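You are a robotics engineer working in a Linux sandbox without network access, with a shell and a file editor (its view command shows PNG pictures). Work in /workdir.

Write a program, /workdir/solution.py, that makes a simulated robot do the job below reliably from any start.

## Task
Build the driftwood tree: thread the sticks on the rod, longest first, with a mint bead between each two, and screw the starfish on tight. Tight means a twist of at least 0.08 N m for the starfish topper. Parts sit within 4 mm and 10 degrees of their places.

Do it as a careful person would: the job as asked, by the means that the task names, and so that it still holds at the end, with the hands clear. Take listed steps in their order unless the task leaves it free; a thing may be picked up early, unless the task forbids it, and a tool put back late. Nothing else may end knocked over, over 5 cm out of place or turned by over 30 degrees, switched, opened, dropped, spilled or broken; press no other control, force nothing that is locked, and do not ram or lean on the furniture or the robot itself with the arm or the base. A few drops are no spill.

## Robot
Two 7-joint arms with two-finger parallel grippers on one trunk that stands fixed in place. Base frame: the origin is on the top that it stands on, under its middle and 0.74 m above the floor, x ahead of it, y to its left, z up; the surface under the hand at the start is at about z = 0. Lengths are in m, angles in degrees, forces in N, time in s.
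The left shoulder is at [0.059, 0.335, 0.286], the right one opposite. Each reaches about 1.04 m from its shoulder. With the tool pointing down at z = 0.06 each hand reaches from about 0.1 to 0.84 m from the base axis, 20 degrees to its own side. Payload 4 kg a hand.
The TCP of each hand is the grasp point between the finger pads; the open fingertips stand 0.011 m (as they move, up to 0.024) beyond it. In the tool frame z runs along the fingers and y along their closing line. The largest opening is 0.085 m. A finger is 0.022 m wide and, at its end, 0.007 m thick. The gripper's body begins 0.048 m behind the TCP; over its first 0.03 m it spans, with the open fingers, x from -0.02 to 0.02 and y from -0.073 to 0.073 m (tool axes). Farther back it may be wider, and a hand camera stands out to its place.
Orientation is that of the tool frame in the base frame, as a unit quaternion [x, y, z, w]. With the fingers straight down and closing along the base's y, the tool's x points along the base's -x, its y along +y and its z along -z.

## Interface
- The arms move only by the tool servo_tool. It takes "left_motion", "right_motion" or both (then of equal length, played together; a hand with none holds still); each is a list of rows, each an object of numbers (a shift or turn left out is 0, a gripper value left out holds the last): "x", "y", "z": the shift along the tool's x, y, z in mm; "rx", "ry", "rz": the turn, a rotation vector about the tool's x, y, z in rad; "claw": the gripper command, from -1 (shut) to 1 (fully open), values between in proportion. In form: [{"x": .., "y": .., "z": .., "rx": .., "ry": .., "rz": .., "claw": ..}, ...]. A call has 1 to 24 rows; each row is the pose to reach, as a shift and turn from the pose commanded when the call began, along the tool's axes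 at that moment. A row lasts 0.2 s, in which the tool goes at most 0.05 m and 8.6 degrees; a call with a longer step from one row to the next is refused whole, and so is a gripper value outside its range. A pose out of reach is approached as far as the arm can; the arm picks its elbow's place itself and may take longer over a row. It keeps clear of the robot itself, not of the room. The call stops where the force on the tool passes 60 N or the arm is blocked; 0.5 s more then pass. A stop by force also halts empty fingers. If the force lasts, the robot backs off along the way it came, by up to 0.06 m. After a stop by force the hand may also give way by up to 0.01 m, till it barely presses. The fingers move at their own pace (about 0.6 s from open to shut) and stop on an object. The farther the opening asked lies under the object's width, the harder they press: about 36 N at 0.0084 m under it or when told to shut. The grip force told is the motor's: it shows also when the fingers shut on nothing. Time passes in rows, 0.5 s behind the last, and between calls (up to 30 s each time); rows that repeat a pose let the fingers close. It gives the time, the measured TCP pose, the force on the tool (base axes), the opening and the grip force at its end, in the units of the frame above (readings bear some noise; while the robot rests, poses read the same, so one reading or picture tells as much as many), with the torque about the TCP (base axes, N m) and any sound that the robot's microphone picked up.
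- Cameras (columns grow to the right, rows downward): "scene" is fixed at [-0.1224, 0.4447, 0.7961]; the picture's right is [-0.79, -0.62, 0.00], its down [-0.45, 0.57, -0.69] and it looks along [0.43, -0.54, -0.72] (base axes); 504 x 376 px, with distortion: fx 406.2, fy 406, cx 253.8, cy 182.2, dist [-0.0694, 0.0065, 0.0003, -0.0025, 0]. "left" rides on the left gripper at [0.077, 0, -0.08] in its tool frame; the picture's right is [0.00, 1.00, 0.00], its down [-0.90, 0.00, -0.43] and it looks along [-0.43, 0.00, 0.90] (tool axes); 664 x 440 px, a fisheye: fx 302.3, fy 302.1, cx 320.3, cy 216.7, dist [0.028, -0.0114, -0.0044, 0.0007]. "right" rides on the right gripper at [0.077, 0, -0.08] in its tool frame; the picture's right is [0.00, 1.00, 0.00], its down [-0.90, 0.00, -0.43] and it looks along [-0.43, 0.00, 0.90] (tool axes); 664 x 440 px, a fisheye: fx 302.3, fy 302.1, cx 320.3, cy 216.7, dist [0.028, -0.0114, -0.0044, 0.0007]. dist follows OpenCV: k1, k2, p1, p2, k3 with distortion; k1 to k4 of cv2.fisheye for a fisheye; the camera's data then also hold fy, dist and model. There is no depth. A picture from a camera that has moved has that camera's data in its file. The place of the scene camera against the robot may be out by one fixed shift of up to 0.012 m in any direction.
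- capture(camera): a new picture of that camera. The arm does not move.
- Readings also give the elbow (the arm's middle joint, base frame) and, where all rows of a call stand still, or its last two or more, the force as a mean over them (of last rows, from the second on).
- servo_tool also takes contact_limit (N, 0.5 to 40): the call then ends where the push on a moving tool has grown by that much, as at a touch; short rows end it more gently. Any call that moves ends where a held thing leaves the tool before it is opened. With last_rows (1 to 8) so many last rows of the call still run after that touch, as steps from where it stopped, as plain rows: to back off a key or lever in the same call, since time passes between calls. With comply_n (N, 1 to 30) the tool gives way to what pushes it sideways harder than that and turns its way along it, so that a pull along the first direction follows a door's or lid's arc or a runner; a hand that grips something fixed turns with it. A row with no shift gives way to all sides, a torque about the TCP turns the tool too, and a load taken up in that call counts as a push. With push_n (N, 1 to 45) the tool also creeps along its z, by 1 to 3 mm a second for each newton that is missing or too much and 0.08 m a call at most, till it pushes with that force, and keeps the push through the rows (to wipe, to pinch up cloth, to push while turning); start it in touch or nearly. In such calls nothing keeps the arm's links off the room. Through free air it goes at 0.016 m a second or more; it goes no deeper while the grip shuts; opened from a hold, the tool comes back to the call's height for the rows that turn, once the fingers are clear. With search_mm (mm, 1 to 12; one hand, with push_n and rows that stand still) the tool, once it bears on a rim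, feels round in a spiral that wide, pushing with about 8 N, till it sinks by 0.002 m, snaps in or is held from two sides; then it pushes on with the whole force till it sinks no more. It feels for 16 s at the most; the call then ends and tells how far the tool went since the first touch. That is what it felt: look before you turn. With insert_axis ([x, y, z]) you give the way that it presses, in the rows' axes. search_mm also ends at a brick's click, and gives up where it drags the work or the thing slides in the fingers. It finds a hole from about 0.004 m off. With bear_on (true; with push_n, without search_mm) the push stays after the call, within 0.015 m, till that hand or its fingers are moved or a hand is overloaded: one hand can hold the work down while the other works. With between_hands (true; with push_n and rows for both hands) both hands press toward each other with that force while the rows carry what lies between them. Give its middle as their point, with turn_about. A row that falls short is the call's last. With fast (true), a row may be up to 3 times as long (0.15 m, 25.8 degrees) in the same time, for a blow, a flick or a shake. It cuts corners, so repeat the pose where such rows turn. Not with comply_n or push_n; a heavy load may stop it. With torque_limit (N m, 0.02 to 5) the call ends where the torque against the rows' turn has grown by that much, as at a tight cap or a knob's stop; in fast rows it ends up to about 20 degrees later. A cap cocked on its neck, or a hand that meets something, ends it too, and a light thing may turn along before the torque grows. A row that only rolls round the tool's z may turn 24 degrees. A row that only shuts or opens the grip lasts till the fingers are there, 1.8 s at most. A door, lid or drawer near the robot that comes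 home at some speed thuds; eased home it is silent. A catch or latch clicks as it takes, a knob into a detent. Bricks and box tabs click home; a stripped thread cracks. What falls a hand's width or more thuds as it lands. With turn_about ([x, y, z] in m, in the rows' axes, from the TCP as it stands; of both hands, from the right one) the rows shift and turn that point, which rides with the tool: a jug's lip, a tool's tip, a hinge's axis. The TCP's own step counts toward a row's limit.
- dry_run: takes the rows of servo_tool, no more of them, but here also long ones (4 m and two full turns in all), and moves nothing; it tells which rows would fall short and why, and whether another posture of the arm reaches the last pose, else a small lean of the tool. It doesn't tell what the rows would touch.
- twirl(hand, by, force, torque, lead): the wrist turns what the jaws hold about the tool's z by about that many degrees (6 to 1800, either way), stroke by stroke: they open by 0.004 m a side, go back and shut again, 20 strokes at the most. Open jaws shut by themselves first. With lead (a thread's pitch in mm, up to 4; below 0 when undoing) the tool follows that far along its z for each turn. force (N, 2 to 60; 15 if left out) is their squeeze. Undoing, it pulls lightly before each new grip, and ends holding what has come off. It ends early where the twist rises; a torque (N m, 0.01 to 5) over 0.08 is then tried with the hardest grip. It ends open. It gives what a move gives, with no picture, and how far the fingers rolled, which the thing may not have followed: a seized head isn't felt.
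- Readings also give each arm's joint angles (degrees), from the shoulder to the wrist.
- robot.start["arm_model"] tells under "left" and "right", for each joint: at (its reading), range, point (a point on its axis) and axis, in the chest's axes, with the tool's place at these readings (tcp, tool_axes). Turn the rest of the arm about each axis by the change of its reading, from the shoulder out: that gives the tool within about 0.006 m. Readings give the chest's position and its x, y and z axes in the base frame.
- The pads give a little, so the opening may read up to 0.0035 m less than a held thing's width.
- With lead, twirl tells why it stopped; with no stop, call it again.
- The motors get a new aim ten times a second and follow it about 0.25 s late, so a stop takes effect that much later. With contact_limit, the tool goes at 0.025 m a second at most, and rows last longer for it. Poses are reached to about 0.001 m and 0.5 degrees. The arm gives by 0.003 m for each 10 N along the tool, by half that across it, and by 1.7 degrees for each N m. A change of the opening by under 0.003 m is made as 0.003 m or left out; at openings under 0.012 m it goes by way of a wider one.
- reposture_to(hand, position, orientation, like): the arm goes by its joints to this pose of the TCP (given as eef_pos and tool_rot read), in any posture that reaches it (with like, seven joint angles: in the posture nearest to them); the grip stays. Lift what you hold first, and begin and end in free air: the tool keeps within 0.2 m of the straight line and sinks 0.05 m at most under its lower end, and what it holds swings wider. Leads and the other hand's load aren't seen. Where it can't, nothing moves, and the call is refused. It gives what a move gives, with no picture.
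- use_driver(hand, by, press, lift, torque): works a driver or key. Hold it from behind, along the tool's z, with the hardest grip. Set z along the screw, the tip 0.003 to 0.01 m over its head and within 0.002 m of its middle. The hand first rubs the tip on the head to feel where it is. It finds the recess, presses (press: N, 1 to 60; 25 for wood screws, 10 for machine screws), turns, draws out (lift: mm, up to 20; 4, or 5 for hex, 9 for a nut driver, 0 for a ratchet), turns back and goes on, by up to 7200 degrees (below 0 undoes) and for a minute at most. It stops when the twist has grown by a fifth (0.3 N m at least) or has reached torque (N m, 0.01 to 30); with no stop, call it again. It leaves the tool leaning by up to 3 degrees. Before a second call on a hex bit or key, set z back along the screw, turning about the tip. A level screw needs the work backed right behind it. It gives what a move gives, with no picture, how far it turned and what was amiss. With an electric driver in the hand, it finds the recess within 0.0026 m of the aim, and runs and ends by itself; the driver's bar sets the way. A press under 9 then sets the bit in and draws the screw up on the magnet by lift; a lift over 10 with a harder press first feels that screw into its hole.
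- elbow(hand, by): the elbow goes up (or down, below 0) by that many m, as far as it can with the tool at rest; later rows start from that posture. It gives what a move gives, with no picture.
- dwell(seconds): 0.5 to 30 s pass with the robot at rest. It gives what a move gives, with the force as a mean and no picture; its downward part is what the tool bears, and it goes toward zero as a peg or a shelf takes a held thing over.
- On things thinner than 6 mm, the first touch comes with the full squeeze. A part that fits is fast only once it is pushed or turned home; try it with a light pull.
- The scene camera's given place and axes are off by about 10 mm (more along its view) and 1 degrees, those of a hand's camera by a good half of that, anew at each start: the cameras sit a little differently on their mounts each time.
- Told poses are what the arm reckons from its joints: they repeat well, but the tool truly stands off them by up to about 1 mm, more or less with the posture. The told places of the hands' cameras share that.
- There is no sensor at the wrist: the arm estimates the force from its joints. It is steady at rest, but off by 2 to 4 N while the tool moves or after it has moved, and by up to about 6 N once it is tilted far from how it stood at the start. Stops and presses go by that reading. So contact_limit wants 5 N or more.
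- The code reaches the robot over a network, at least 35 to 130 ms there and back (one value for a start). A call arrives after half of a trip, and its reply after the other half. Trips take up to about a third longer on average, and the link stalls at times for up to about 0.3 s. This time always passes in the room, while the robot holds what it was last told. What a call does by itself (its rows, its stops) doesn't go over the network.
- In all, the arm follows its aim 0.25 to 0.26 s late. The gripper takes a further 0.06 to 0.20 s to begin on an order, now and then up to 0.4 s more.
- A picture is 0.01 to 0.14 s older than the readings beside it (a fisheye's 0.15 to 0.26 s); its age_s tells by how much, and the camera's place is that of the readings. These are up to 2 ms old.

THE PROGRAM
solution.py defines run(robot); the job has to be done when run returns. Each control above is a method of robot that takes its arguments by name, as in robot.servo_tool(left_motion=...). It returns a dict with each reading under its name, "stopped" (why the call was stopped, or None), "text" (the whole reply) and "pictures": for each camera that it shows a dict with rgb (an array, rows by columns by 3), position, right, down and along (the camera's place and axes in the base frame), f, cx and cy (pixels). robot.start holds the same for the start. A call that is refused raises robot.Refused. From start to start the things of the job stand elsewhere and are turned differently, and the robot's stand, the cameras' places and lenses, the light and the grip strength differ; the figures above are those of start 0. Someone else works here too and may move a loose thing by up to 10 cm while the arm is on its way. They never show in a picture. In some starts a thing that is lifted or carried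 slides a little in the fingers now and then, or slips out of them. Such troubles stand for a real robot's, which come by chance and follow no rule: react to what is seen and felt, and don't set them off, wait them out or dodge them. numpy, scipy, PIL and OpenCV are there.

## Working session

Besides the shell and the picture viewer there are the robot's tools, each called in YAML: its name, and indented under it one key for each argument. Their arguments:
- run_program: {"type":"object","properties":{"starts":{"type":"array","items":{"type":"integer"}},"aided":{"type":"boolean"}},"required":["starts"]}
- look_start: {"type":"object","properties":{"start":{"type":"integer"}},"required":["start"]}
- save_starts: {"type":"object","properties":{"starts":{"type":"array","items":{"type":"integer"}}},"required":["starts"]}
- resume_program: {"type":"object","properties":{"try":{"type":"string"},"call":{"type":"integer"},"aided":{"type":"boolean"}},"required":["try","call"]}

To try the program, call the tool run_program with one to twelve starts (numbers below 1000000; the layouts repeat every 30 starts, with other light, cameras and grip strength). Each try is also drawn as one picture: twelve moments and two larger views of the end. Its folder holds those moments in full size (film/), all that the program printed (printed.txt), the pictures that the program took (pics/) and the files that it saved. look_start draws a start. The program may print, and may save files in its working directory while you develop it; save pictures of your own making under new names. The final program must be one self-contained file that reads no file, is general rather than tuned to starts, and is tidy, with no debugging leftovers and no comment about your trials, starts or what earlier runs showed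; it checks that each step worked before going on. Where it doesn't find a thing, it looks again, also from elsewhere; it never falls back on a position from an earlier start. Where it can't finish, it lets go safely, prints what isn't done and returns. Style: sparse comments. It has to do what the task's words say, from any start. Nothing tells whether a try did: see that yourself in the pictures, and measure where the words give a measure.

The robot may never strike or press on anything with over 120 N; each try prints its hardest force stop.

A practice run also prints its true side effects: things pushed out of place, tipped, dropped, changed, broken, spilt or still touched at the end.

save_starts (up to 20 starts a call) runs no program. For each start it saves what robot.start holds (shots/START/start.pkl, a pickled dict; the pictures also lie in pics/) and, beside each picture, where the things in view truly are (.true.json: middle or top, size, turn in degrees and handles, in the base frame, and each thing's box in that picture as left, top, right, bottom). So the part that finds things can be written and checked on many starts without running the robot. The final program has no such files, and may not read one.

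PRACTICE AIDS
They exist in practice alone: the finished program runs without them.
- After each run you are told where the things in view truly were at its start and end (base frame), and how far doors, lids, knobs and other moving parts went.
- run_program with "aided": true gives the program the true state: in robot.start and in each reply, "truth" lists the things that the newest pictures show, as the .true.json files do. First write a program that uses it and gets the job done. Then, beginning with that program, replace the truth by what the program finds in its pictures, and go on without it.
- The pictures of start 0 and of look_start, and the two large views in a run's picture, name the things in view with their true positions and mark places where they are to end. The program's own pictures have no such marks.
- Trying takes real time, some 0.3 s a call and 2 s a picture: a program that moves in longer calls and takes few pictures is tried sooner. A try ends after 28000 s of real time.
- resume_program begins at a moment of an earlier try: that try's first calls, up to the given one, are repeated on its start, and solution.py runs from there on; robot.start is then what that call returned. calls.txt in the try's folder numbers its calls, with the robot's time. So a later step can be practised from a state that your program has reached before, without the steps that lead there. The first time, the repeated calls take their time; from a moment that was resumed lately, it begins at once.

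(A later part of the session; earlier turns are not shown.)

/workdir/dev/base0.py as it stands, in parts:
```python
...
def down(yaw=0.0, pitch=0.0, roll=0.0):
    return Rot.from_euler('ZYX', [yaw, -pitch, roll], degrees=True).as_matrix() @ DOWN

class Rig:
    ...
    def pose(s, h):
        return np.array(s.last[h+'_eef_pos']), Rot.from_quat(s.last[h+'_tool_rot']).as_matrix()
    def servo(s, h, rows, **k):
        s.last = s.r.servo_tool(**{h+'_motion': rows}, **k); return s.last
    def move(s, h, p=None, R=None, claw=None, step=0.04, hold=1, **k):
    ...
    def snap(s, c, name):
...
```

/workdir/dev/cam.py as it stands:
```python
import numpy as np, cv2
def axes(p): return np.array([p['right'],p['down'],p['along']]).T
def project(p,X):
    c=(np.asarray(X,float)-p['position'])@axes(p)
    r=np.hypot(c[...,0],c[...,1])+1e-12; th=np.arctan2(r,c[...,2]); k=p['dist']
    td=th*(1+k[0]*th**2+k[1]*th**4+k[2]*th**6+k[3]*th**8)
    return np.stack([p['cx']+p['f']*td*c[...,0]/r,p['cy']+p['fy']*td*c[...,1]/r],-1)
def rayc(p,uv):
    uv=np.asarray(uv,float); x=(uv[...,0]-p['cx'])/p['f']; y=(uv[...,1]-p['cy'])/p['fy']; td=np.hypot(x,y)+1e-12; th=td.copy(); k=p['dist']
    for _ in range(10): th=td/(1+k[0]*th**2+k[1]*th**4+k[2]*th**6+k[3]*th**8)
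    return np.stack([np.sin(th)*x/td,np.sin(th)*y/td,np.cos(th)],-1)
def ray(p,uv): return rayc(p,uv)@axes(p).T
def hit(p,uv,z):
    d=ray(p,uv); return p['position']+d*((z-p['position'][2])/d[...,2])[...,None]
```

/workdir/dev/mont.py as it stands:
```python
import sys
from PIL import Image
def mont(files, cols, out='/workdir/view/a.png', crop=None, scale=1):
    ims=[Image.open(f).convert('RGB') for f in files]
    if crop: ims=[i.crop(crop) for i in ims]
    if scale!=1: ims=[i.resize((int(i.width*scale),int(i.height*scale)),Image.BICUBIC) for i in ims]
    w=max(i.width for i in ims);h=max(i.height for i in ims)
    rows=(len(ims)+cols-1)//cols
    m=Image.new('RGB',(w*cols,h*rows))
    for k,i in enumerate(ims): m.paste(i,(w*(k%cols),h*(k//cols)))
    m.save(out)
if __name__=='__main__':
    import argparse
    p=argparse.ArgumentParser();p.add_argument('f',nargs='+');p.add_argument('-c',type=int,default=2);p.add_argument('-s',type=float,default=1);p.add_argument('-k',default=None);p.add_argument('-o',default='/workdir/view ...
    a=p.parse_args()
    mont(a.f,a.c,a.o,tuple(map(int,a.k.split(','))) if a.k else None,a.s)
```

View /workdir/view/a.png

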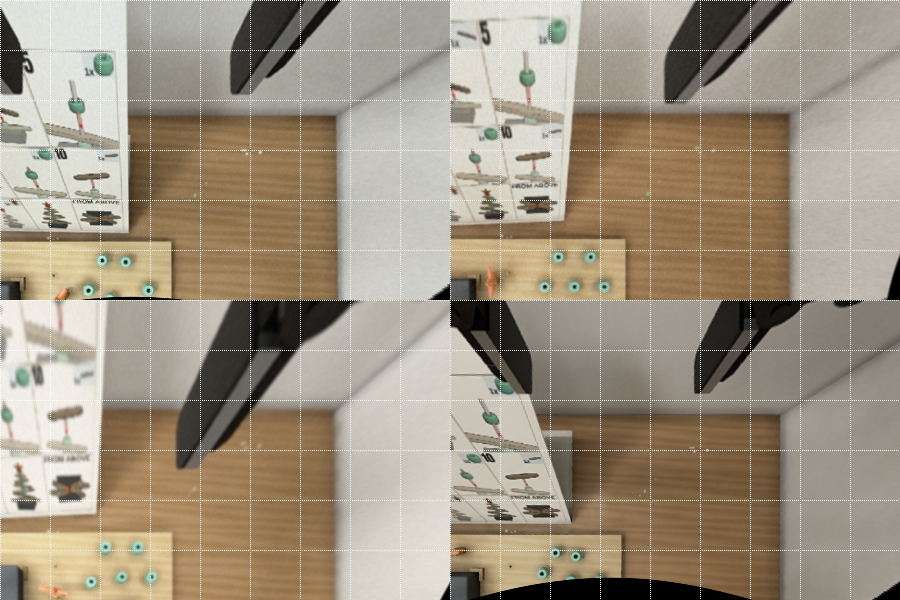

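```bash
cd /workdir/dev; cat > kin0.py <<'EOF'
UP_ARM, FOREARM, HAND = 0.4208, 0.3143, 0.3095
def rz(a): c,s=np.cos(a),np.sin(a); return np.array([[c,-s,0],[s,c,0],[0,0,1.]])
def ry(a): c,s=np.cos(a),np.sin(a); return np.array([[c,0,s],[0,1.,0],[-s,0,c]])
def ik(h, p, R, sw=0.0):
    s = 1 if h=='left' else -1
    S = np.array([0.06, 0.33*s, 0.2858]); W = np.array(p) - HAND*R[:,2]
    d = np.linalg.norm(W-S); u=(W-S)/d
    a = (UP_ARM**2 - FOREARM**2 + d*d)/(2*d); r = np.sqrt(UP_ARM**2-a*a)
    v = np.array([0,0,1.])-u*u[2]; v/=np.linalg.norm(v); w = np.cross(v,u)*s
    sw=np.radians(sw)
    E = S + a*u + r*(np.cos(sw)*v+np.sin(sw)*w)
    e=(E-S)/UP_ARM
    q1=np.arctan2(e[1],e[0]); q2=np.arccos(e[2]); M=rz(q1)@ry(q2)
    f=M.T@(W-E)/FOREARM
    q3=np.arctan2(f[1],f[0]); q4=np.arccos(f[2]); M=M@rz(q3)@ry(q4)
    t=M.T@R@rz(np.pi)
    q5=np.arctan2(t[1,2],t[0,2]); q6=np.arccos(t[2,2]); q7=np.arctan2(t[2,1],-t[2,0])
    if abs(q5)>np.pi/2:
        q5-=np.sign(q5)*np.pi; q6=-q6; q7-=np.sign(q7)*np.pi
    return np.degrees([-s*q1,q2,s*q3,q4,s*q5,q6,s*q7]), E
def rep(g,h,p,R,sw=0):
    q,E=ik(h,p,R,sw)
    try:
        o=g.last=g.r.reposture_to(hand=h,position=[float(x) for x in p],orientation=Rot.from_matrix(R).as_quat().tolist(),like=q.tolist())
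    except g.r.Refused as e:
        print('REFUSED',p,np.round(q),e); return
    a,Q=g.pose(h)
    print('rep',h,p,'want',np.round(q),np.round(E,3),'got',np.round(o[h+'_joint angles']),o[h+'_elbow'],np.round((a-p)*1000,1),o['stopped'],'t',o['time'])
EOF
cat base0.py kin0.py > /tmp/k.py; cd /tmp; python3 -c "
from k import *
np.set_printoptions(suppress=True,precision=3)
for sw in (20,25,30): print(ik('left',[0.4301, 0.1622, 0.3103],down(),sw-12))
print(ik('right',[0.272,0.02,0.24],down(295,-60),45))
for p,R in [([0.308,-0.275,0.036],down(270,-60)),([0.308,-0.275,0.036],down(300,-60)),([0.308,-0.155,0.036],down(300,-60)),([0.268,0.03,0.25],down(295,-60)),([0.268,0.03,0.08],down(295,-60)),([0.36,-0.10,0.30],down(280,-100))]:
  for sw in (0,20): print(ik('right',p,R,sw))
"
cd /workdir/dev; cat > ex3.py <<'EOF'
def run(robot):
    np.set_printoptions(suppress=True)
    g = Rig(robot)
    bx, by = 0.268, 0.03
    rep(g,'left', [0.36, 0.40, 0.33], down(90))
    rep(g,'right', [0.36, -0.20, 0.30], down(-90))
    rep(g,'right', [0.36, -0.12, 0.30], down(270, -100))
    rep(g,'left', [0.38, 0.08, 0.28], down(180)); g.move('left', claw=-0.45, hold=3); g.snap('right', 'side')
    g.move('left', [0.36, 0.08, 0.28], down(90)); g.snap('right', 'front')
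    g.move('left', [0.36, 0.08, 0.28], down(90), claw=1, hold=3); g.snap('right', 'frontopen')
    g.move('left', [0.36, 0.40, 0.33], down(90))
    rep(g,'right', [bx+0.004, by-0.01, 0.26], down(295, -60)); g.snap('right', 'rod60')
    g.move('right', [bx+0.06, by-0.16, 0.24], down(290, -60))
    g.move('right', [bx+0.07, by-0.15, 0.07], down(290, -65)); g.snap('right', 'star60')
    print(g.last['right_elbow'])
    rep(g,'right', [bx+0.04, by-0.25, 0.10], down(280, -60)); g.snap('right', 'bead60')
    g.move('right', [bx+0.042, by-0.305, 0.08], down(280, -60), claw=0)
    g.move('right', [bx+0.042, by-0.305, 0.036], down(280, -60), step=0.01); g.snap('right', 'bead60b')
    g.move('right', claw=-1, hold=4); g.snap('right', 'bead60c')
    g.move('right', [bx+0.042, by-0.305, 0.1], down(280, -60))
    rep(g,'right', [bx+0.06, by-0.2, 0.26], down(290, -60))
    g.move('right', [bx+0.004, by-0.009, 0.26], down(295, -60)); o=g.snap('right', 'held')
    print([t for t in o['truth'] if t['centre'][2]>0.15])
    g.move('right', [bx+0.004, by-0.009, 0.246], down(295, -60)); o=g.snap('right', 'held2')
    print([t for t in o['truth'] if t['centre'][2]>0.15])
EOF
cat base0.py kin0.py ex3.py > ../solution.py
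```

```text
(array([  5.552,  14.925, -24.674,  89.82 ,   6.344,  76.644, 149.04 ]), array([0.168, 0.32 , 0.692]))
(array([ -3.896,  16.478, -37.782,  89.82 ,  10.265,  77.222, 144.977]), array([0.179, 0.338, 0.689]))
(array([-11.134,  18.529, -48.698,  89.82 ,  14.123,  78.067, 140.975]), array([0.191, 0.356, 0.685]))
(array([-27.743,  45.709, -70.281, 123.687, -33.053,  32.505, 110.978]), array([ 0.327, -0.47 ,  0.58 ]))
(array([ -40.663,   58.88 ,   -0.   ,  127.203,  -52.277,   56.153,
       -174.446]), array([ 0.333, -0.565,  0.503]))
(array([-57.26 ,  61.69 , -21.903, 127.203, -36.43 ,  42.242, 166.969]), array([ 0.26 , -0.642,  0.485]))
(array([-24.875,  59.474,   0.   , 109.779, -32.269,  68.952, 173.399]), array([ 0.389, -0.482,  0.5  ]))
(array([-40.248,  62.12 , -22.175, 109.779, -16.425,  61.323, 154.992]), array([ 0.344, -0.57 ,  0.483]))
(array([ -8.505,  58.776,  -0.   , 116.402, -49.477,  63.07 , 175.769]), array([ 0.416, -0.383,  0.504]))
(array([-24.49 ,  61.514, -22.201, 116.402, -33.629,  50.4  , 158.833]), array([ 0.397, -0.483,  0.486]))
(array([ 20.022,  24.222,   0.   , 123.185, -68.916,  67.618, 144.525]), array([ 0.222, -0.271,  0.67 ]))
(array([-10.311,  29.474, -41.036, 123.185, -59.022,  50.091, 134.587]), array([ 0.264, -0.367,  0.652]))
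(array([ 20.022,  51.324,  -0.   , 126.227, -83.622,  60.242, 177.19 ]), array([ 0.369, -0.218,  0.549]))
(array([  2.071,  54.467, -24.562, 126.227, -77.051,  40.877, 172.943]), array([ 0.402, -0.318,  0.53 ]))
(array([-11.245,  49.673,  -0.   , 123.193, -70.086, 102.511, 173.19 ]), array([ 0.375, -0.393,  0.558]))
(array([-29.405,  52.872, -25.24 , 123.193, -65.853,  84.457, 165.911]), array([ 0.352, -0.495,  0.54 ]))
```

```bash
cd /workdir/dev; cat > ex3.py <<'EOF'
def run(robot):
    np.set_printoptions(suppress=True)
    g = Rig(robot)
    bx, by = 0.268, 0.03
    rep(g,'left', [0.36, 0.40, 0.33], down(90))
    rep(g,'right', [0.36, -0.20, 0.30], down(-90))
    rep(g,'right', [0.36, -0.20, 0.30], down(-220))
    rep(g,'right', [0.36, -0.12, 0.36], down(90, 65))
    rep(g,'left', [0.34, 0.08, 0.26], down(180)); g.move('left', claw=-0.45, hold=3); g.snap('right', 'side')
    g.move('left', [0.36, 0.08, 0.26], down(90)); g.snap('right', 'front')
    g.move('left', [0.36, 0.08, 0.26], down(90), claw=1, hold=3); g.snap('right', 'frontopen')
    g.move('left', [0.36, 0.40, 0.33], down(90))
    rep(g,'right', [bx, by, 0.26], down(110, 28)); g.snap('right', 'rod28')
    g.move('right', [bx+0.06, by-0.16, 0.24], down(100, 28))
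    g.move('right', [bx+0.055, by-0.115, 0.09], down(100, 28)); g.snap('right', 'star28')
    print(g.last['right_elbow'])
    rep(g,'right', [bx+0.04, by-0.295, 0.12], down(120, 25)); g.snap('right', 'bead25')
    g.move('right', [bx+0.042, by-0.299, 0.08], down(120, 25), claw=0)
    g.move('right', [bx+0.042, by-0.299, 0.040], down(120, 25), step=0.01, contact_limit=8); g.snap('right', 'bead25b')
    g.move('right', claw=-1, hold=4); g.snap('right', 'bead25c')
    g.move('right', [bx+0.042, by-0.299, 0.1], down(120, 25))
    rep(g,'right', [bx+0.06, by-0.2, 0.26], down(110, 25))
    g.move('right', [bx+0.0015, by-0.004, 0.26], down(110, 25)); o=g.snap('right', 'held')
    print([t for t in o['truth'] if t['centre'][2]>0.15])
    g.move('right', [bx+0.0015, by-0.004, 0.25], down(110, 25)); o=g.snap('right', 'held2')
    print([t for t in o['truth'] if t['centre'][2]>0.15])
    R=g.pose('right')[1]
    o=g.servo('right',[{}]*3,push_n=5,search_mm=5,insert_axis=list(R.T@[0,0,-1.]))
    print(o['text'])
    o=g.snap('right', 'in')
    print([t for t in o['truth'] if t['centre'][2]>0.14])
    o=g.move('right', claw=0, hold=5); print([l for l in o['text'].split('\n') if not l.startswith(('left','right_','chest'))])
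    o=g.snap('right', 'dropped')
EOF
cat base0.py kin0.py ex3.py > ../solution.py
```

```text
(no output)
```

run_program:
  starts: [5]
  aided: true

```text
start 5: the program ran to its end; ended at 75 s after 34 calls; force stops 0; side effects: none; picture: runs/006_start5/film.png
truly, at the start (base frame, m): driftwood stick middle [0.243, 0.245, 0.019], turned -88.0 degrees; mint barrel bead middle [0.308, -0.155, 0.02], turned -90.0 degrees; driftwood stick middle [0.187, -0.185, 0.019], turned -92.0 degrees; mint barrel bead middle [0.308, -0.21, 0.02], turned -90.0 degrees; driftwood stick middle [0.359, 0.235, 0.019], turned -93.0 degrees; mint barrel bead middle [0.308, -0.265, 0.02], turned -90.0 degrees; driftwood stick middle [0.183, 0.23, 0.019], turned -87.0 degrees; mint barrel bead middle [0.363, -0.18, 0.02], turned -90.0 degrees; driftwood stick middle [0.248, -0.205, 0.019], turned -86.0 degrees; mint barrel bead middle [0.363, -0.24, 0.02], turned -90.0 degrees; driftwood stick middle [0.301, 0.18, 0.019], turned -93.0 degrees; starfish topper middle [0.319, -0.062, 0.044], turned 3.0 degrees; driftwood tree leaflet middle [0.522, 0.022, 0.133], turned -88.0 degrees; slate tree foot middle [0.268, 0.03, 0.115], turned -90.0 degrees; driftwood project board middle [0.268, 0.03, 0.011], turned -90.0 degrees
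truly, at the end (base frame, m): driftwood stick middle [0.243, 0.245, 0.019], turned -88.0 degrees; mint barrel bead middle [0.308, -0.155, 0.02], turned -90.0 degrees; driftwood stick middle [0.187, -0.185, 0.019], turned -92.0 degrees; mint barrel bead middle [0.308, -0.21, 0.02], turned -90.0 degrees; driftwood stick middle [0.359, 0.235, 0.019], turned -93.0 degrees; mint barrel bead middle [0.268, 0.03, 0.06], turned -103.0 degrees; driftwood stick middle [0.183, 0.23, 0.019], turned -87.0 degrees; mint barrel bead middle [0.363, -0.18, 0.02], turned -90.0 degrees; driftwood stick middle [0.248, -0.205, 0.019], turned -86.0 degrees; mint barrel bead middle [0.363, -0.24, 0.02], turned -90.0 degrees; driftwood stick middle [0.301, 0.18, 0.019], turned -93.0 degrees; starfish topper middle [0.319, -0.062, 0.044], turned 3.0 degrees; slate tree foot middle [0.268, 0.03, 0.115], turned -90.0 degrees; driftwood project board middle [0.268, 0.03, 0.011], turned -90.0 degrees; driftwood tree leaflet middle [0.522, 0.022, 0.133], turned -88.0 degrees
098 -0.2689  0.0396] err mm [0.1 0.  0.1] deg [0. 0. 0.] None t 51.6 F [-0.3, 0.7, 1.4] w 0.0216 J [-11.6, 36.0, -2.8, 130.8, -32.6, 33.7, -20.3] []
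move right [ 0.31  -0.269  0.1  ] err mm [-0.2 -0.5  0.1] deg [-0.01 -0.2   0.01] None t 52.9 F [1.1, 0.6, -1.4] w 0.0216 J [-9.3, 25.8, 0.6, 128.7, -27.6, 45.5, -27.1] []
rep right [0.328, -0.17, 0.26] want [  7.   6.  -0. 115. -27.  67. -64.] [ 0.106 -0.325  0.704] got [  5.   6.  -1. 115. -26.  67. -64.] [0.108, -0.331, 0.7041] [0.1 0.2 0.1] None t 55.5
move right [0.2695 0.026  0.26  ] err mm [-0.1  0.6 -1.3] deg [-0.1  -0.22 -0.28] None t 57.5 F [-0.1, -0.5, -0.1] w 0.0216 J [29.6, 10.9, -15.3, 110.2, -25.4, 51.2, -100.0] []
[{'name': 'mint barrel bead', 'centre': [0.268, 0.031, 0.239], 'size': [0.023, 0.022, 0.016], 'yaw': -107.0, 'tilt': 3, 'foot_top_z': [0.231, 0.248]}]
move right [0.2695 0.026  0.25  ] err mm [ 0.8 -0.7 -0.2] deg [-0.09  0.25  0.24] None t 58.6 F [-0.9, 0.7, 1.9] w 0.0216 J [29.1, 11.9, -15.3, 110.9, -26.1, 50.3, -98.2] []
[{'name': 'mint barrel bead', 'centre': [0.269, 0.03, 0.231], 'size': [0.023, 0.022, 0.016], 'yaw': -106.0, 'tilt': 3, 'foot_top_z': [0.222, 0.239]}]
time: 72.9
left_eef_pos: [0.3597, 0.4006, 0.3294]
left_tool_rot: [-0.706, 0.708, -0.001, -0.001]
left_wrist_force: [-1.2, -2.2, 0.1]
left_mean force: [-1.17, -2.17, 0.09]
left_torque: [0.16, -0.31, -0.05]
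left_width: 0.0853
left_gripper_force: 0.1
left_joint angles: [-5.6, -0.1, 8.1, 102.5, -0.2, 77.6, 103.8]
left_elbow: [0.06, 0.335, 0.707]
right_eef_pos: [0.2697, 0.0259, 0.1699]
right_tool_rot: [0.8, -0.558, -0.181, -0.129]
right_wrist_force: [0.7, 0.6, 2.2]
right_mean force: [-0.35, 1.05, 3.15]
right_torque: [0.06, 0.03, 0.05]
right_width: 0.0216
right_gripper_force: 27.0
right_joint angles: [28.1, 19.9, -17.4, 119.4, -31.8, 34.8, -88.4]
right_elbow: [0.1871, -0.2679, 0.682]
right joints allow a turn about the tool's z of: [100.0, -360.0]
the right tool went since the first touch: [-0.0002, 0.0008, -0.0646]
chest position: [0.0001, -0.0001, 0.2857]
chest axes: [[1.0, 0.0, 0.0], [0.0, 1.0, 0.0], [0.0, 0.0, 1.0]]
[{'name': 'mint barrel bead', 'centre': [0.268, 0.03, 0.151], 'size': [0.023, 0.022, 0.016], 'yaw': -106.0, 'tilt': 2, 'foot_top_z': [0.142, 0.159]}]
move right [0.2697 0.0259 0.1699] err mm [ 0.   0.  -0.1] deg [0. 0. 0.] None t 75.2 F [0.7, 0.6, 2.2] w 0.0428 J [28.1, 19.9, -17.4, 119.4, -31.8, 34.8, -88.4] []
['time: 75.2', "right joints allow a turn about the tool's z of: [100.0, -360.0]", 'heard: thud']
```

```bash
cd /workdir; grep -E '^(rep|REF|move)' runs/006_start5/printed.txt | head -18 | cut -c1-230; python3 dev/mont.py $(find runs/006_start5 -name 'my_0[012478]*' -o -name 'my_1[01]*' -o -name 'my_09*' | sort) -c 3 -s 1
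```

```text
rep left [0.36, 0.4, 0.33] want [-13.   0.  -0. 102.   0.  78. 103.] [0.061 0.33  0.707] got [-19.   0.  -6. 102.   0.  78. 104.] [0.0599, 0.336, 0.707] [-0.4  0.2  0.1] None t 3.3
rep right [0.36, -0.2, 0.3] want [ 23.   4.  -0. 104.   0.  72.  67.] [ 0.085 -0.319  0.706] got [ 15.   4.  -8. 104.   1.  72.  66.] [0.0891, -0.328, 0.706] [ 0.2 -0.4  0.3] None t 7.8
rep right [0.36, -0.2, 0.3] want [ 23.   4.  -0. 104.   0.  72. -63.] [ 0.085 -0.319  0.706] got [ 20.   4.  -3. 104.   0.  72. -63.] [0.0869, -0.3259, 0.706] [ 0.1  0.3 -0.1] None t 15.1
rep right [0.36, -0.12, 0.36] want [-13.  10.   0. 122. -63.  83. -47.] [ 0.132 -0.347  0.7  ] got [-12.  10.   2. 122. -63.  83. -47.] [0.1299, -0.3501, 0.7001] [ 0.1  0.  -0.5] None t 19.0
rep left [0.34, 0.08, 0.26] want [ 42.  12.  -0. 102.   0.  66. -42.] [0.126 0.271 0.697] got [ 41.  12.  -1. 102.   0.  66. -42.] [0.1308, 0.276, 0.697] [ 0.4  0.4 -0.4] None t 27.0
move left [0.3404 0.0804 0.2596] err mm [0.  0.1 0. ] deg [-0.11 -0.    0.  ] None t 29.0 F [-0.9, 1.1, 1.2] w 0.0237 J [40.8, 12.2, -0.8, 101.8, 0.2, 66.0, -41.7] []
move left [0.36 0.08 0.26] err mm [-0.5 -0.6  0.3] deg [-0.   -0.32  0.  ] None t 32.3 F [-2.2, -1.6, 0.5] w 0.0239 J [28.1, 14.6, -14.9, 99.1, 4.3, 66.5, 45.7] []
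move left [0.36 0.08 0.26] err mm [ 0.1 -0.2  0.1] deg [0.08 0.24 0.  ] None t 33.8 F [-1.2, -1.7, 1.5] w 0.0853 J [27.9, 15.0, -14.8, 98.6, 4.1, 67.1, 46.1] []
move left [0.36 0.4  0.33] err mm [-0.1  0.3 -0.6] deg [-0.16  0.   -0.16] None t 36.5 F [-0.9, -2.0, -0.4] w 0.0853 J [-5.6, -0.1, 8.1, 102.5, -0.2, 77.6, 103.8] []
rep right [0.268, 0.03, 0.26] want [ 41.  10.  -0. 112. -34.  52. -91.] [ 0.116 -0.281  0.7  ] got [ 39.  10.  -2. 112. -33.  52. -92.] [0.122, -0.2861, 0.6998] [0.  0.3 0.2] None t 39.6
move right [ 0.328 -0.13   0.24 ] err mm [-0.3 -1.   0.6] deg [-0.06 -0.31 -0.05] None t 41.5 F [-1.1, 2.1, 0.8] w 0.0853 J [19.5, 6.1, 9.7, 121.1, -34.8, 57.9, -69.6] []
move right [ 0.323 -0.085  0.09 ] err mm [-0.1  0.  -0.3] deg [-0.07  0.1  -0.36] None t 43.1 F [-1.1, 1.1, 1.1] w 0.0853 J [20.4, 27.8, 1.3, 131.9, -63.5, 31.8, -41.1] []
rep right [0.308, -0.265, 0.12] want [ -9.  23.   0. 128. -26.  49. -31.] [ 0.22  -0.355  0.674] got [ -8.  22.   1. 128. -26.  49. -30.] [0.2181, -0.3591, 0.6751] [-0.4 -0.3  0.2] None t 45.8
move right [ 0.31  -0.269  0.08 ] err mm [ 0.2  0.4 -0.1] deg [-0.01  0.48  0.08] None t 47.1 F [-0.3, 0.4, 1.0] w 0.0424 J [-9.7, 29.4, -0.3, 129.2, -28.8, 42.0, -25.6] []
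move right [ 0.31  -0.269  0.04 ] err mm [-0.2  0.1 -0.4] deg [-0.11 -0.14  0.03] None t 49.5 F [-0.4, 0.7, 1.5] w 0.0424 J [-11.6, 36.1, -2.8, 130.8, -32.6, 33.7, -20.3] []
move right [ 0.3098 -0.2689  0.0396] err mm [0.1 0.  0.1] deg [0. 0. 0.] None t 51.6 F [-0.3, 0.7, 1.4] w 0.0216 J [-11.6, 36.0, -2.8, 130.8, -32.6, 33.7, -20.3] []
move right [ 0.31  -0.269  0.1  ] err mm [-0.2 -0.5  0.1] deg [-0.01 -0.2   0.01] None t 52.9 F [1.1, 0.6, -1.4] w 0.0216 J [-9.3, 25.8, 0.6, 128.7, -27.6, 45.5, -27.1] []
rep right [0.328, -0.17, 0.26] want [  7.   6.  -0. 115. -27.  67. -64.] [ 0.106 -0.325  0.704] got [  5.   6.  -1. 115. -26.  67. -64.] [0.108, -0.331, 0.7041] [0.1 0.2 0.1] None t 55.5
```

View /workdir/view/a.png

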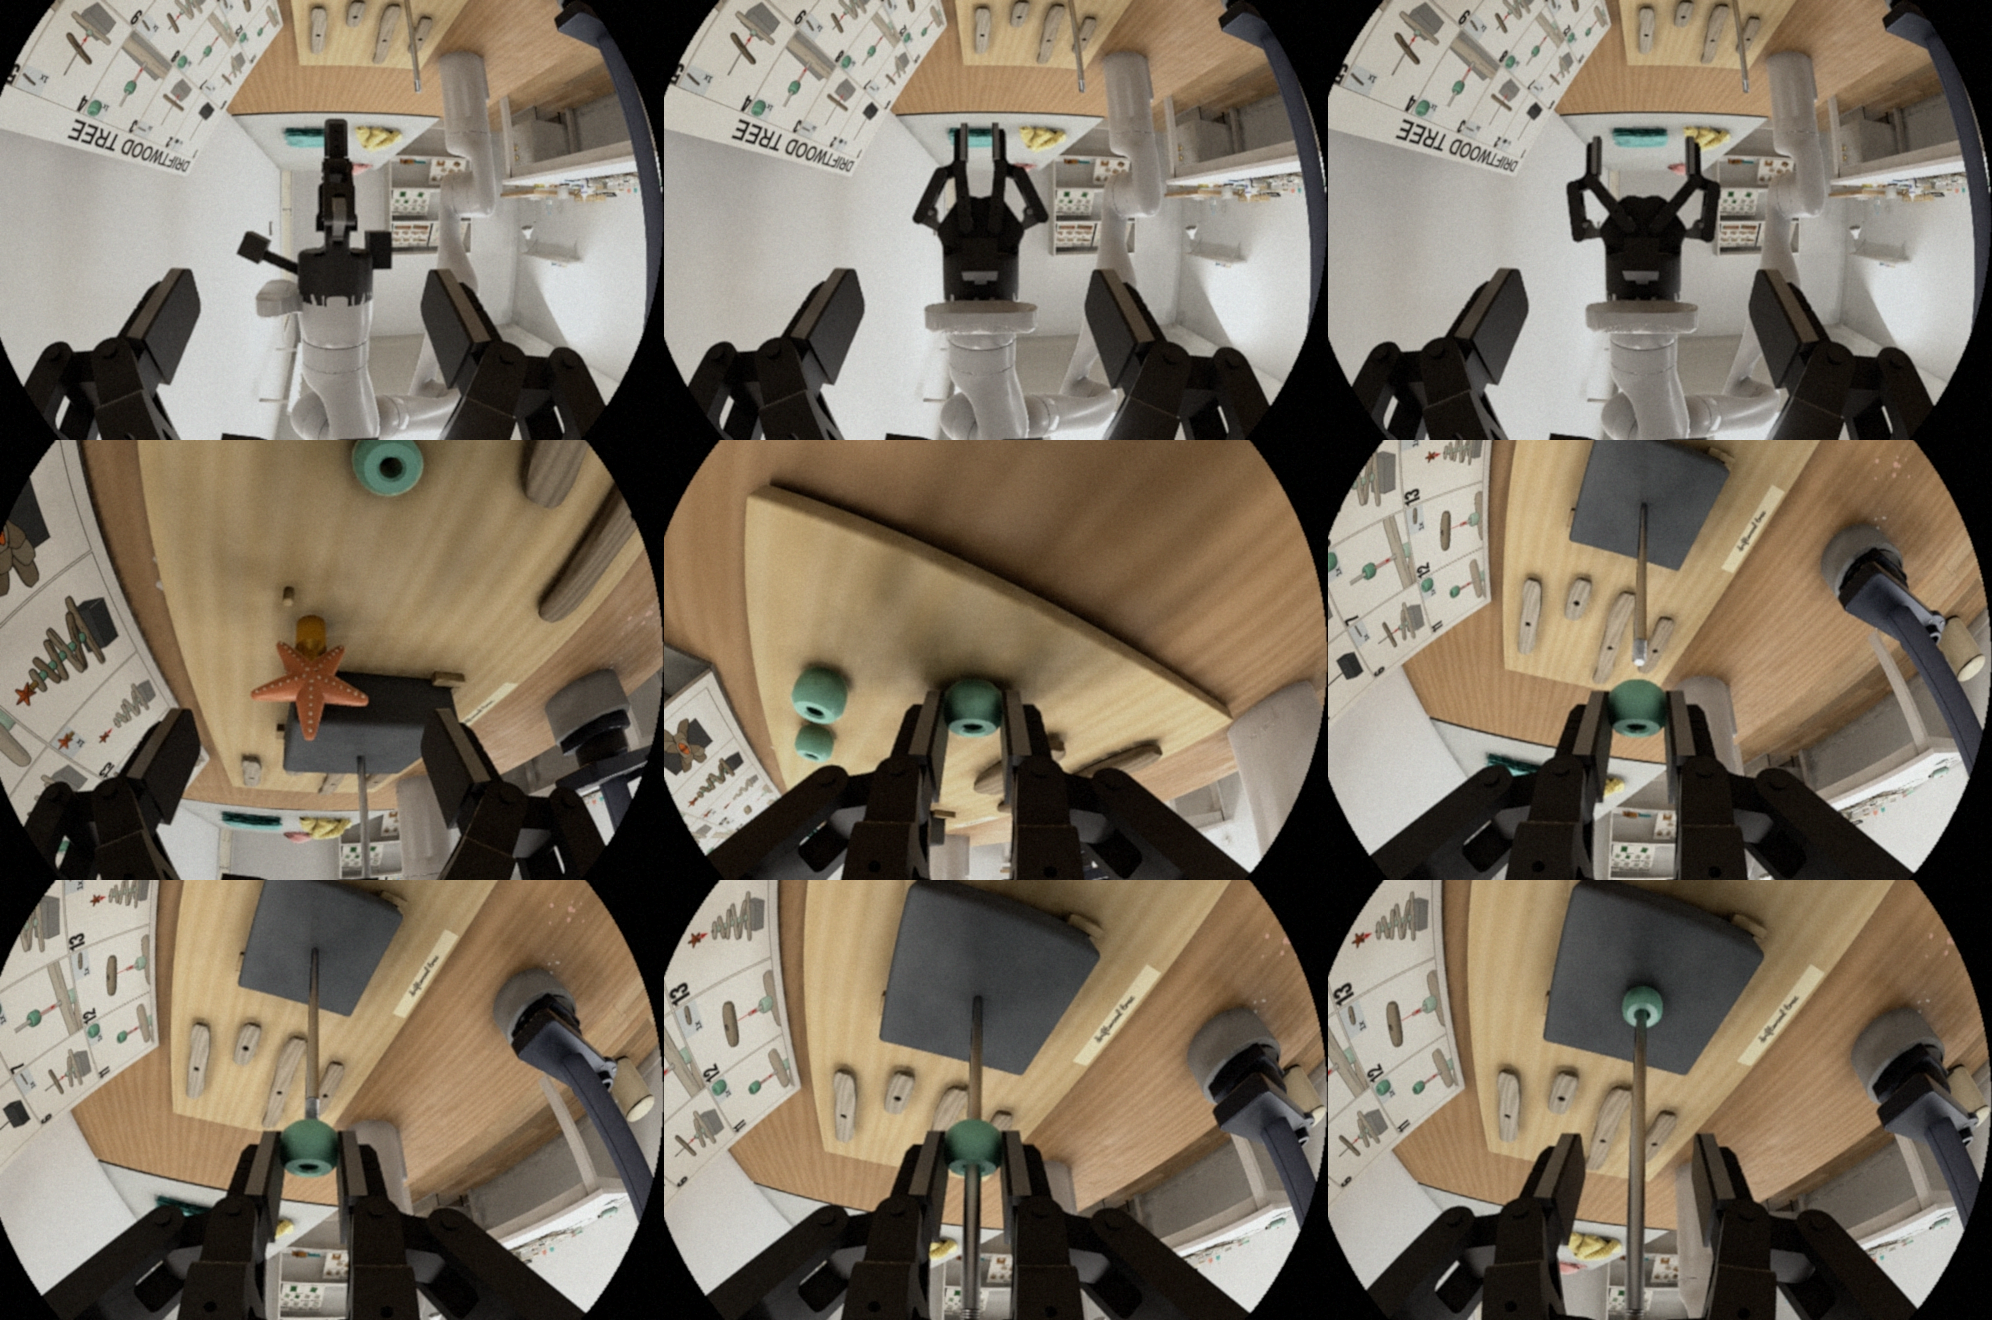

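```bash
cd /workdir; python3 - <<'EOF'
import sys; sys.path.insert(0,'dev')
from cam import *; import pickle, json
from scipy.spatial.transform import Rotation as Rot
L=pickle.load(open('runs/006_start5/log.pkl','rb'))
ims=[]
for l,ax in zip(L[:3],(0,1,1)):
    p=l['pictures']['right']; R=Rot.from_quat(l['left_tool_rot']).as_matrix(); t=np.array(l['left_eef_pos'])
    a,z=np.meshgrid(np.arange(-120,120,0.5),np.arange(-240,40,0.5))
    X=t+(a[...,None]*R[:,ax]+z[...,None]*R[:,2])/1000
    uv=project(p,X).astype(np.float32)
    im=cv2.remap(p['rgb'],uv[...,0],uv[...,1],cv2.INTER_CUBIC)
    im=(255*(im/255)**0.7).astype(np.uint8)
    im[::40,::3]=(255,0,0); im[::3,::40]=(255,0,0); im[480]=(0,0,255); im[:,240]=(0,0,255)
    ims.append(im)
cv2.imwrite('view/a.png',np.hstack(ims)[...,::-1])
EOF
```

```text
(no output)
```

View /workdir/view/a.png

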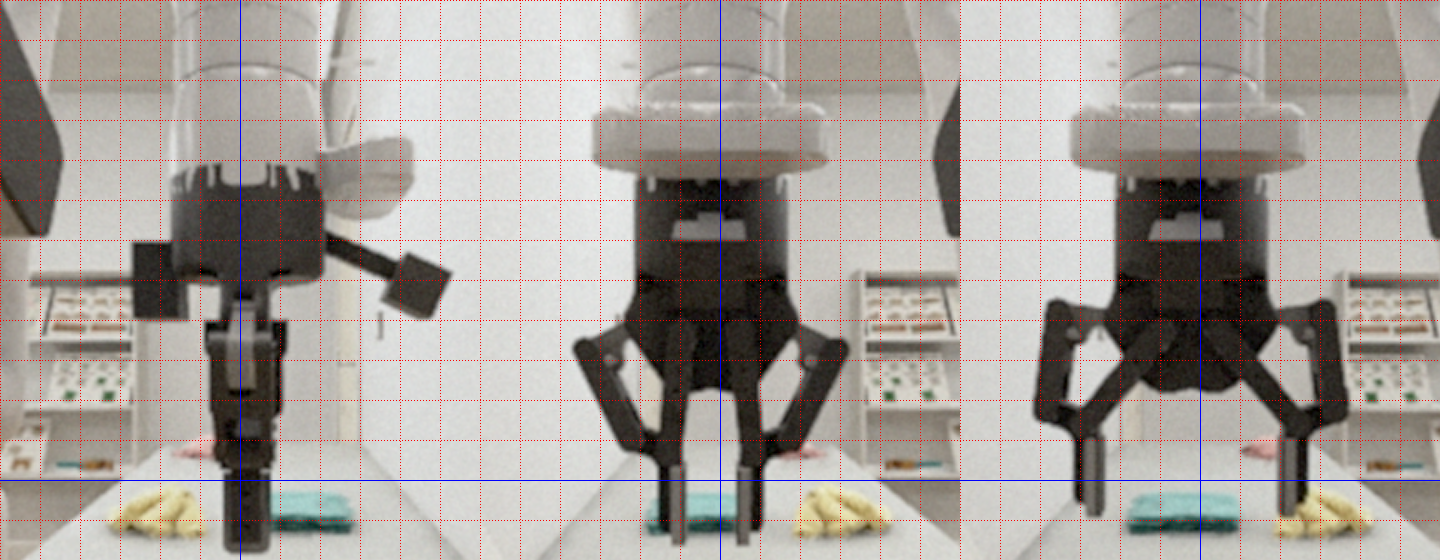

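```bash
cd /workdir/dev; cat > ex4.py <<'EOF'
def extra(o): return [l for l in o['text'].split('\n') if not l.startswith(('left','right_','chest','right joints'))]
def star(g,name):
    o=g.snap('left',name); print('   TRUE',[(t['centre'],t['yaw'],t['tilt'],t['foot_top_z']) for t in o['truth'] if 'star' in t['name']])
def run(robot):
    np.set_printoptions(suppress=True)
    g = Rig(robot)
    bx, by = 0.268, 0.03
    rep(g,'left', [0.33, 0.25, 0.33], down(120))
    rep(g,'left', [0.33, 0.25, 0.33], down(230))
    rep(g,'left', [bx+0.06, by+0.09, 0.27], down(235,55))
    rep(g,'right', [0.319, -0.12, 0.30], down(3))
    rep(g,'left', [0.33, 0.25, 0.33], down(230))
    g.move('right',[0.319,-0.075,0.12],down(3),claw=-0.1); g.snap('right','above')
    g.move('right',[0.319,-0.062,0.09],down(3))
    g.move('right',[0.319,-0.062,0.041],down(3),contact_limit=8); g.snap('right','at')
    g.move('right',claw=-1,hold=4); o=g.snap('right','shut'); print([t for t in o['truth'] if 'star' in t['name']])
    g.move('right',[0.319,-0.065,0.27],down(3))
    rep(g,'left', [bx+0.07, by+0.10, 0.27], down(235,55))
    g.move('right',[bx,by,0.27],down(-30))
    g.move('right',[bx,by,0.252],down(-30)); g.snap('right','over'); star(g,'over')
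    o=g.servo('right',[{}]*3,push_n=6,search_mm=4); print(extra(o),o['right_eef_pos'],o['right_wrist_force'],o['right_torque']); star(g,'on')
    for k in range(20):
        o=g.servo('right',[dict(rz=np.radians(15*i)) for i in range(1,13)],push_n=5,torque_limit=0.15)
        print(k,extra(o),o['right_eef_pos'],o['right_wrist_force'],o['right_torque'],o['right_width'],o['right_joint angles'][6]); star(g,'t%d'%k)
        if o['stopped']: break
        g.servo('right',[dict(claw=0.9)]*2)
        g.servo('right',[dict(rz=-np.radians(20*i)) for i in range(1,10)])
        g.servo('right',[dict(claw=-1)]*2)
    o=robot.dwell(seconds=1); print(o['right_torque'])
    o=g.servo('right',[dict(claw=0.9)]*2); print(o['right_torque']); star(g,'end')
EOF
cat base0.py kin0.py ex4.py > ../solution.py
```

```text
(no output)
```

run_program:
  starts: [5]
  aided: true

```text
start 5: the program ran to its end; ended at 50 s after 25 calls; force stops 0; side effects: none; picture: runs/007_start5/film.png
truly, at the start (base frame, m): driftwood stick middle [0.243, 0.245, 0.019], turned -88.0 degrees; mint barrel bead middle [0.308, -0.155, 0.02], turned -90.0 degrees; driftwood stick middle [0.187, -0.185, 0.019], turned -92.0 degrees; mint barrel bead middle [0.308, -0.21, 0.02], turned -90.0 degrees; driftwood stick middle [0.359, 0.235, 0.019], turned -93.0 degrees; mint barrel bead middle [0.308, -0.265, 0.02], turned -90.0 degrees; driftwood stick middle [0.183, 0.23, 0.019], turned -87.0 degrees; mint barrel bead middle [0.363, -0.18, 0.02], turned -90.0 degrees; driftwood stick middle [0.248, -0.205, 0.019], turned -86.0 degrees; mint barrel bead middle [0.363, -0.24, 0.02], turned -90.0 degrees; driftwood stick middle [0.301, 0.18, 0.019], turned -93.0 degrees; starfish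 topper middle [0.319, -0.062, 0.044], turned 3.0 degrees; driftwood tree leaflet middle [0.522, 0.022, 0.133], turned -88.0 degrees; slate tree foot middle [0.268, 0.03, 0.115], turned -90.0 degrees; driftwood project board middle [0.268, 0.03, 0.011], turned -90.0 degrees
truly, at the end (base frame, m): driftwood stick middle [0.243, 0.245, 0.019], turned -88.0 degrees; mint barrel bead middle [0.308, -0.155, 0.02], turned -90.0 degrees; driftwood stick middle [0.187, -0.185, 0.019], turned -92.0 degrees; mint barrel bead middle [0.308, -0.21, 0.02], turned -90.0 degrees; driftwood stick middle [0.359, 0.235, 0.019], turned -93.0 degrees; mint barrel bead middle [0.308, -0.265, 0.02], turned -90.0 degrees; driftwood stick middle [0.183, 0.23, 0.019], turned -87.0 degrees; mint barrel bead middle [0.363, -0.18, 0.02], turned -90.0 degrees; driftwood stick middle [0.248, -0.205, 0.019], turned -86.0 degrees; mint barrel bead middle [0.363, -0.24, 0.02], turned -90.0 degrees; driftwood stick middle [0.301, 0.18, 0.019], turned -93.0 degrees; starfish topper middle [0.268, 0.03, 0.247], turned -56.0 degrees; slate tree foot middle [0.268, 0.03, 0.115], turned -89.0 degrees; driftwood project board middle [0.268, 0.03, 0.011], turned -90.0 degrees; driftwood tree leaflet middle [0.522, 0.022, 0.133], turned -88.0 degrees
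ot [ 36.   5.  -3. 103.   0.  72. 144.] [0.0901, -0.315, 0.705] [ 0.  -0.2  0.1] None t 13.3
REFUSED [0.33, 0.25, 0.33] [-163.    3.  180.  106.   -0.   78.  -67.] it found no way there; nothing moved
move right [ 0.319 -0.075  0.12 ] err mm [ 0.1 -0.9 -0.6] deg [-0.23  0.11 -0.02] None t 15.2 F [0.0, -1.3, 0.3] w 0.0384 J [41.6, 23.3, -3.6, 117.6, 2.3, 39.3, 136.3] []
move right [ 0.319 -0.062  0.09 ] err mm [0.6 0.1 0.7] deg [-0.23  0.11 -0.02] None t 16.3 F [-0.8, -1.1, 0.8] w 0.0384 J [43.1, 27.8, -3.6, 117.6, 3.1, 34.9, 134.2] []
move right [ 0.319 -0.062  0.041] err mm [ 0.1 -0.2  2.6] deg [ 0.13 -0.46 -0.02] stopped in row 3 (right hand): the force on the tool changed by as much as was asked; the commanded pose now lies on the row's line, as far along as the tool got t 19.1 F [0.3, 0.4, 3.2] w 0.0388 J [43.6, 33.8, -3.2, 120.4, 4.7, 25.5, 132.5] []
move right [ 0.3191 -0.0622  0.0436] err mm [0.1 0.1 0.4] deg [0.11 0.   0.  ] None t 21.0 F [0.5, -0.5, 2.0] w 0.016 J [43.6, 33.7, -3.2, 120.4, 4.7, 25.5, 132.5] []
[{'name': 'starfish topper', 'centre': [0.319, -0.062, 0.044], 'size': [0.054, 0.016, 0.064], 'yaw': 4.0, 'tilt': 0, 'foot_top_z': [0.012, 0.076]}]
move right [ 0.319 -0.065  0.27 ] err mm [ 0.2  0.1 -0.5] deg [ 0.01 -0.23 -0.02] None t 23.1 F [-0.1, -0.5, -2.2] w 0.016 J [40.1, 11.2, -6.6, 101.3, 1.5, 67.5, 135.9] []
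rep left [0.338, 0.13, 0.27] want [ -1.  27.  -0. 105. -42.  88. -37.] [0.252 0.333 0.66 ] got [ -2.  27.  -1. 106. -41.  88. -36.] [0.2529, 0.3429, 0.6599] [ 0.  -0.2 -0.3] None t 24.0
move right [0.268 0.03  0.27 ] err mm [-0.6  0.6  0. ] deg [-0.08  0.14  0.2 ] None t 25.8 F [0.4, -1.2, -0.2] w 0.016 J [54.8, 17.1, -6.6, 93.3, 1.9, 69.9, 88.4] []
move right [0.268 0.03  0.252] err mm [0.2 0.1 0.6] deg [-0.08  0.14 -0.27] None t 26.7 F [-1.1, 0.1, 0.9] w 0.016 J [54.7, 18.0, -6.6, 95.5, 2.1, 66.8, 87.9] []
   TRUE [([0.268, 0.03, 0.253], -30.0, 1, [0.22, 0.285])]
['time: 44.3', 'the right tool went since the first touch: [-0.0001, 0.0001, -0.0011]'] [0.268, 0.0297, 0.2463] [0.8, -1.7, 6.9] [-0.05, -0.14, -0.16]
   TRUE [([0.268, 0.03, 0.247], -29.0, 0, [0.215, 0.279])]
0 ['time: 46.0', 'stopped in row 3 (right hand): the torque grew by the amount asked; the commanded pose is now the measured one'] [0.268, 0.0297, 0.2462] [-0.3, 0.3, 0.9] [0.2, -0.17, -0.08] 0.016 61.0
   TRUE [([0.268, 0.03, 0.247], -56.0, 0, [0.215, 0.279])]
[0.19, -0.15, -0.06]
[0.17, -0.16, -0.09]
   TRUE [([0.268, 0.03, 0.247], -56.0, 0, [0.215, 0.279])]
```

```bash
cd /workdir; grep -E '^(rep|REF)' runs/007_start5/printed.txt | head -5 | cut -c1-230; python3 dev/mont.py $(find runs/007_start5 -name 'my_0[0-5]*' | sort) -c 3 -s 1.5 -k 160,120,480,440; tail -5 runs/007_start5/calls.txt | cut -c1-200
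```

```text
REFUSED [0.33, 0.25, 0.33] [-163.    3.  180.  106.   -0.   78.   43.] it found no way there; nothing moved
REFUSED [0.33, 0.25, 0.33] [-163.    3.  180.  106.   -0.   78.  -67.] it found no way there; nothing moved
rep left [0.328, 0.12, 0.27] want [  0.  26.  -0. 107. -42.  87. -37.] [0.245 0.329 0.664] got [ -1.  26.  -2. 107. -42.  86. -37.] [0.2449, 0.339, 0.663] [-0.3  0.5  0.3] None t 10.4
rep right [0.319, -0.12, 0.3] want [ 39.   5.  -0. 103.   0.  72. 144.] [ 0.086 -0.309  0.705] got [ 36.   5.  -3. 103.   0.  72. 144.] [0.0901, -0.315, 0.705] [ 0.  -0.2  0.1] None t 13.3
REFUSED [0.33, 0.25, 0.33] [-163.    3.  180.  106.   -0.   78.  -67.] it found no way there; nothing moved
18 46.0 s servo_tool
19 46.1 s capture
20 47.7 s dwell
21 49.5 s servo_tool
22 49.5 s capture
```

View /workdir/view/a.png

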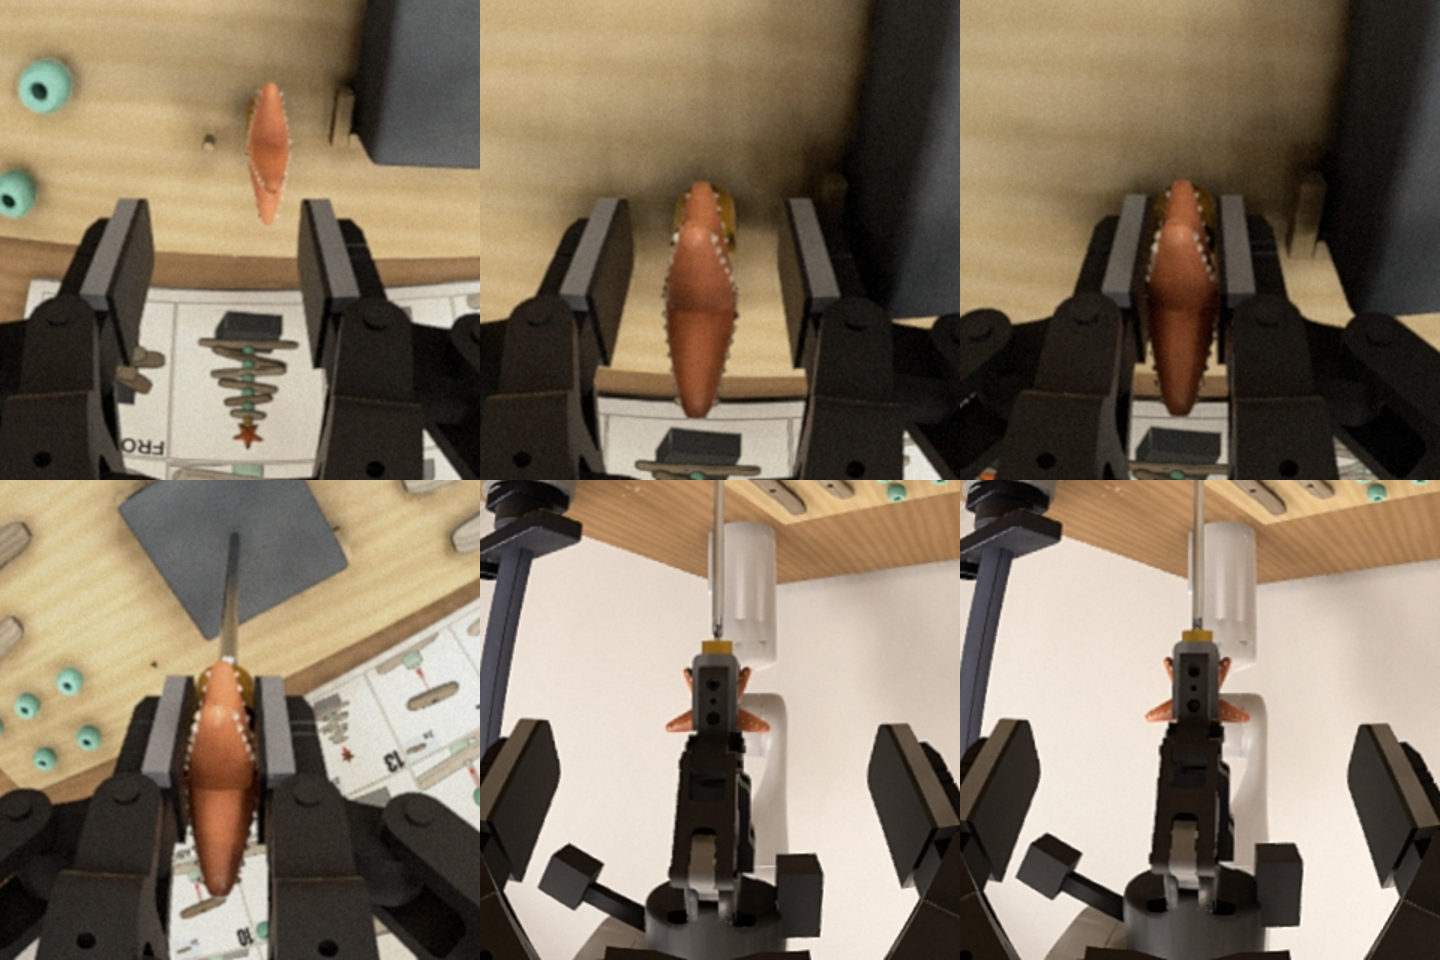

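```bash
cd /workdir/dev; cat > ex5.py <<'EOF'
def extra(o): return [l for l in o['text'].split('\n') if not l.startswith(('left','right_','chest','right joints','time'))]
def star(g,name):
    o=g.snap('left',name); print('   TRUE',[(t['centre'],t['yaw'],t['tilt'],t['foot_top_z']) for t in o['truth'] if 'star' in t['name'] or 'foot' in t['name']])
def run(robot):
    np.set_printoptions(suppress=True)
    g = Rig(robot)
    for k in range(14):
        T=[]
        for j in range(6):
            o=g.servo('right',[dict(rz=np.radians(10*i)) for i in range(1,4)],push_n=4,torque_limit=0.45)
            T.append(o['right_torque'][2])
            if extra(o): print(j,extra(o))
            if o['stopped']: break
        print(k,T,o['right_eef_pos'],o['right_wrist_force'],o['right_width'],o['right_joint angles'][6]); star(g,'t%d'%k)
        if o['stopped']: break
        o=g.servo('right',[dict(claw=0.9)]*2); a=o['right_torque'][2]
        o=g.servo('right',[dict(rz=-np.radians(20*i)) for i in range(1,10)]); b=o['right_torque'][2]
        o=g.servo('right',[dict(claw=-1)]*2); print('   open/back/shut',a,b,o['right_torque'][2])
    o=robot.dwell(seconds=1); print(o['right_torque'])
    o=g.servo('right',[dict(claw=0.9)]*2); print(o['right_torque']); star(g,'end')
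EOF
cat base0.py kin0.py ex5.py > ../solution.py
```

```text
(no output)
```

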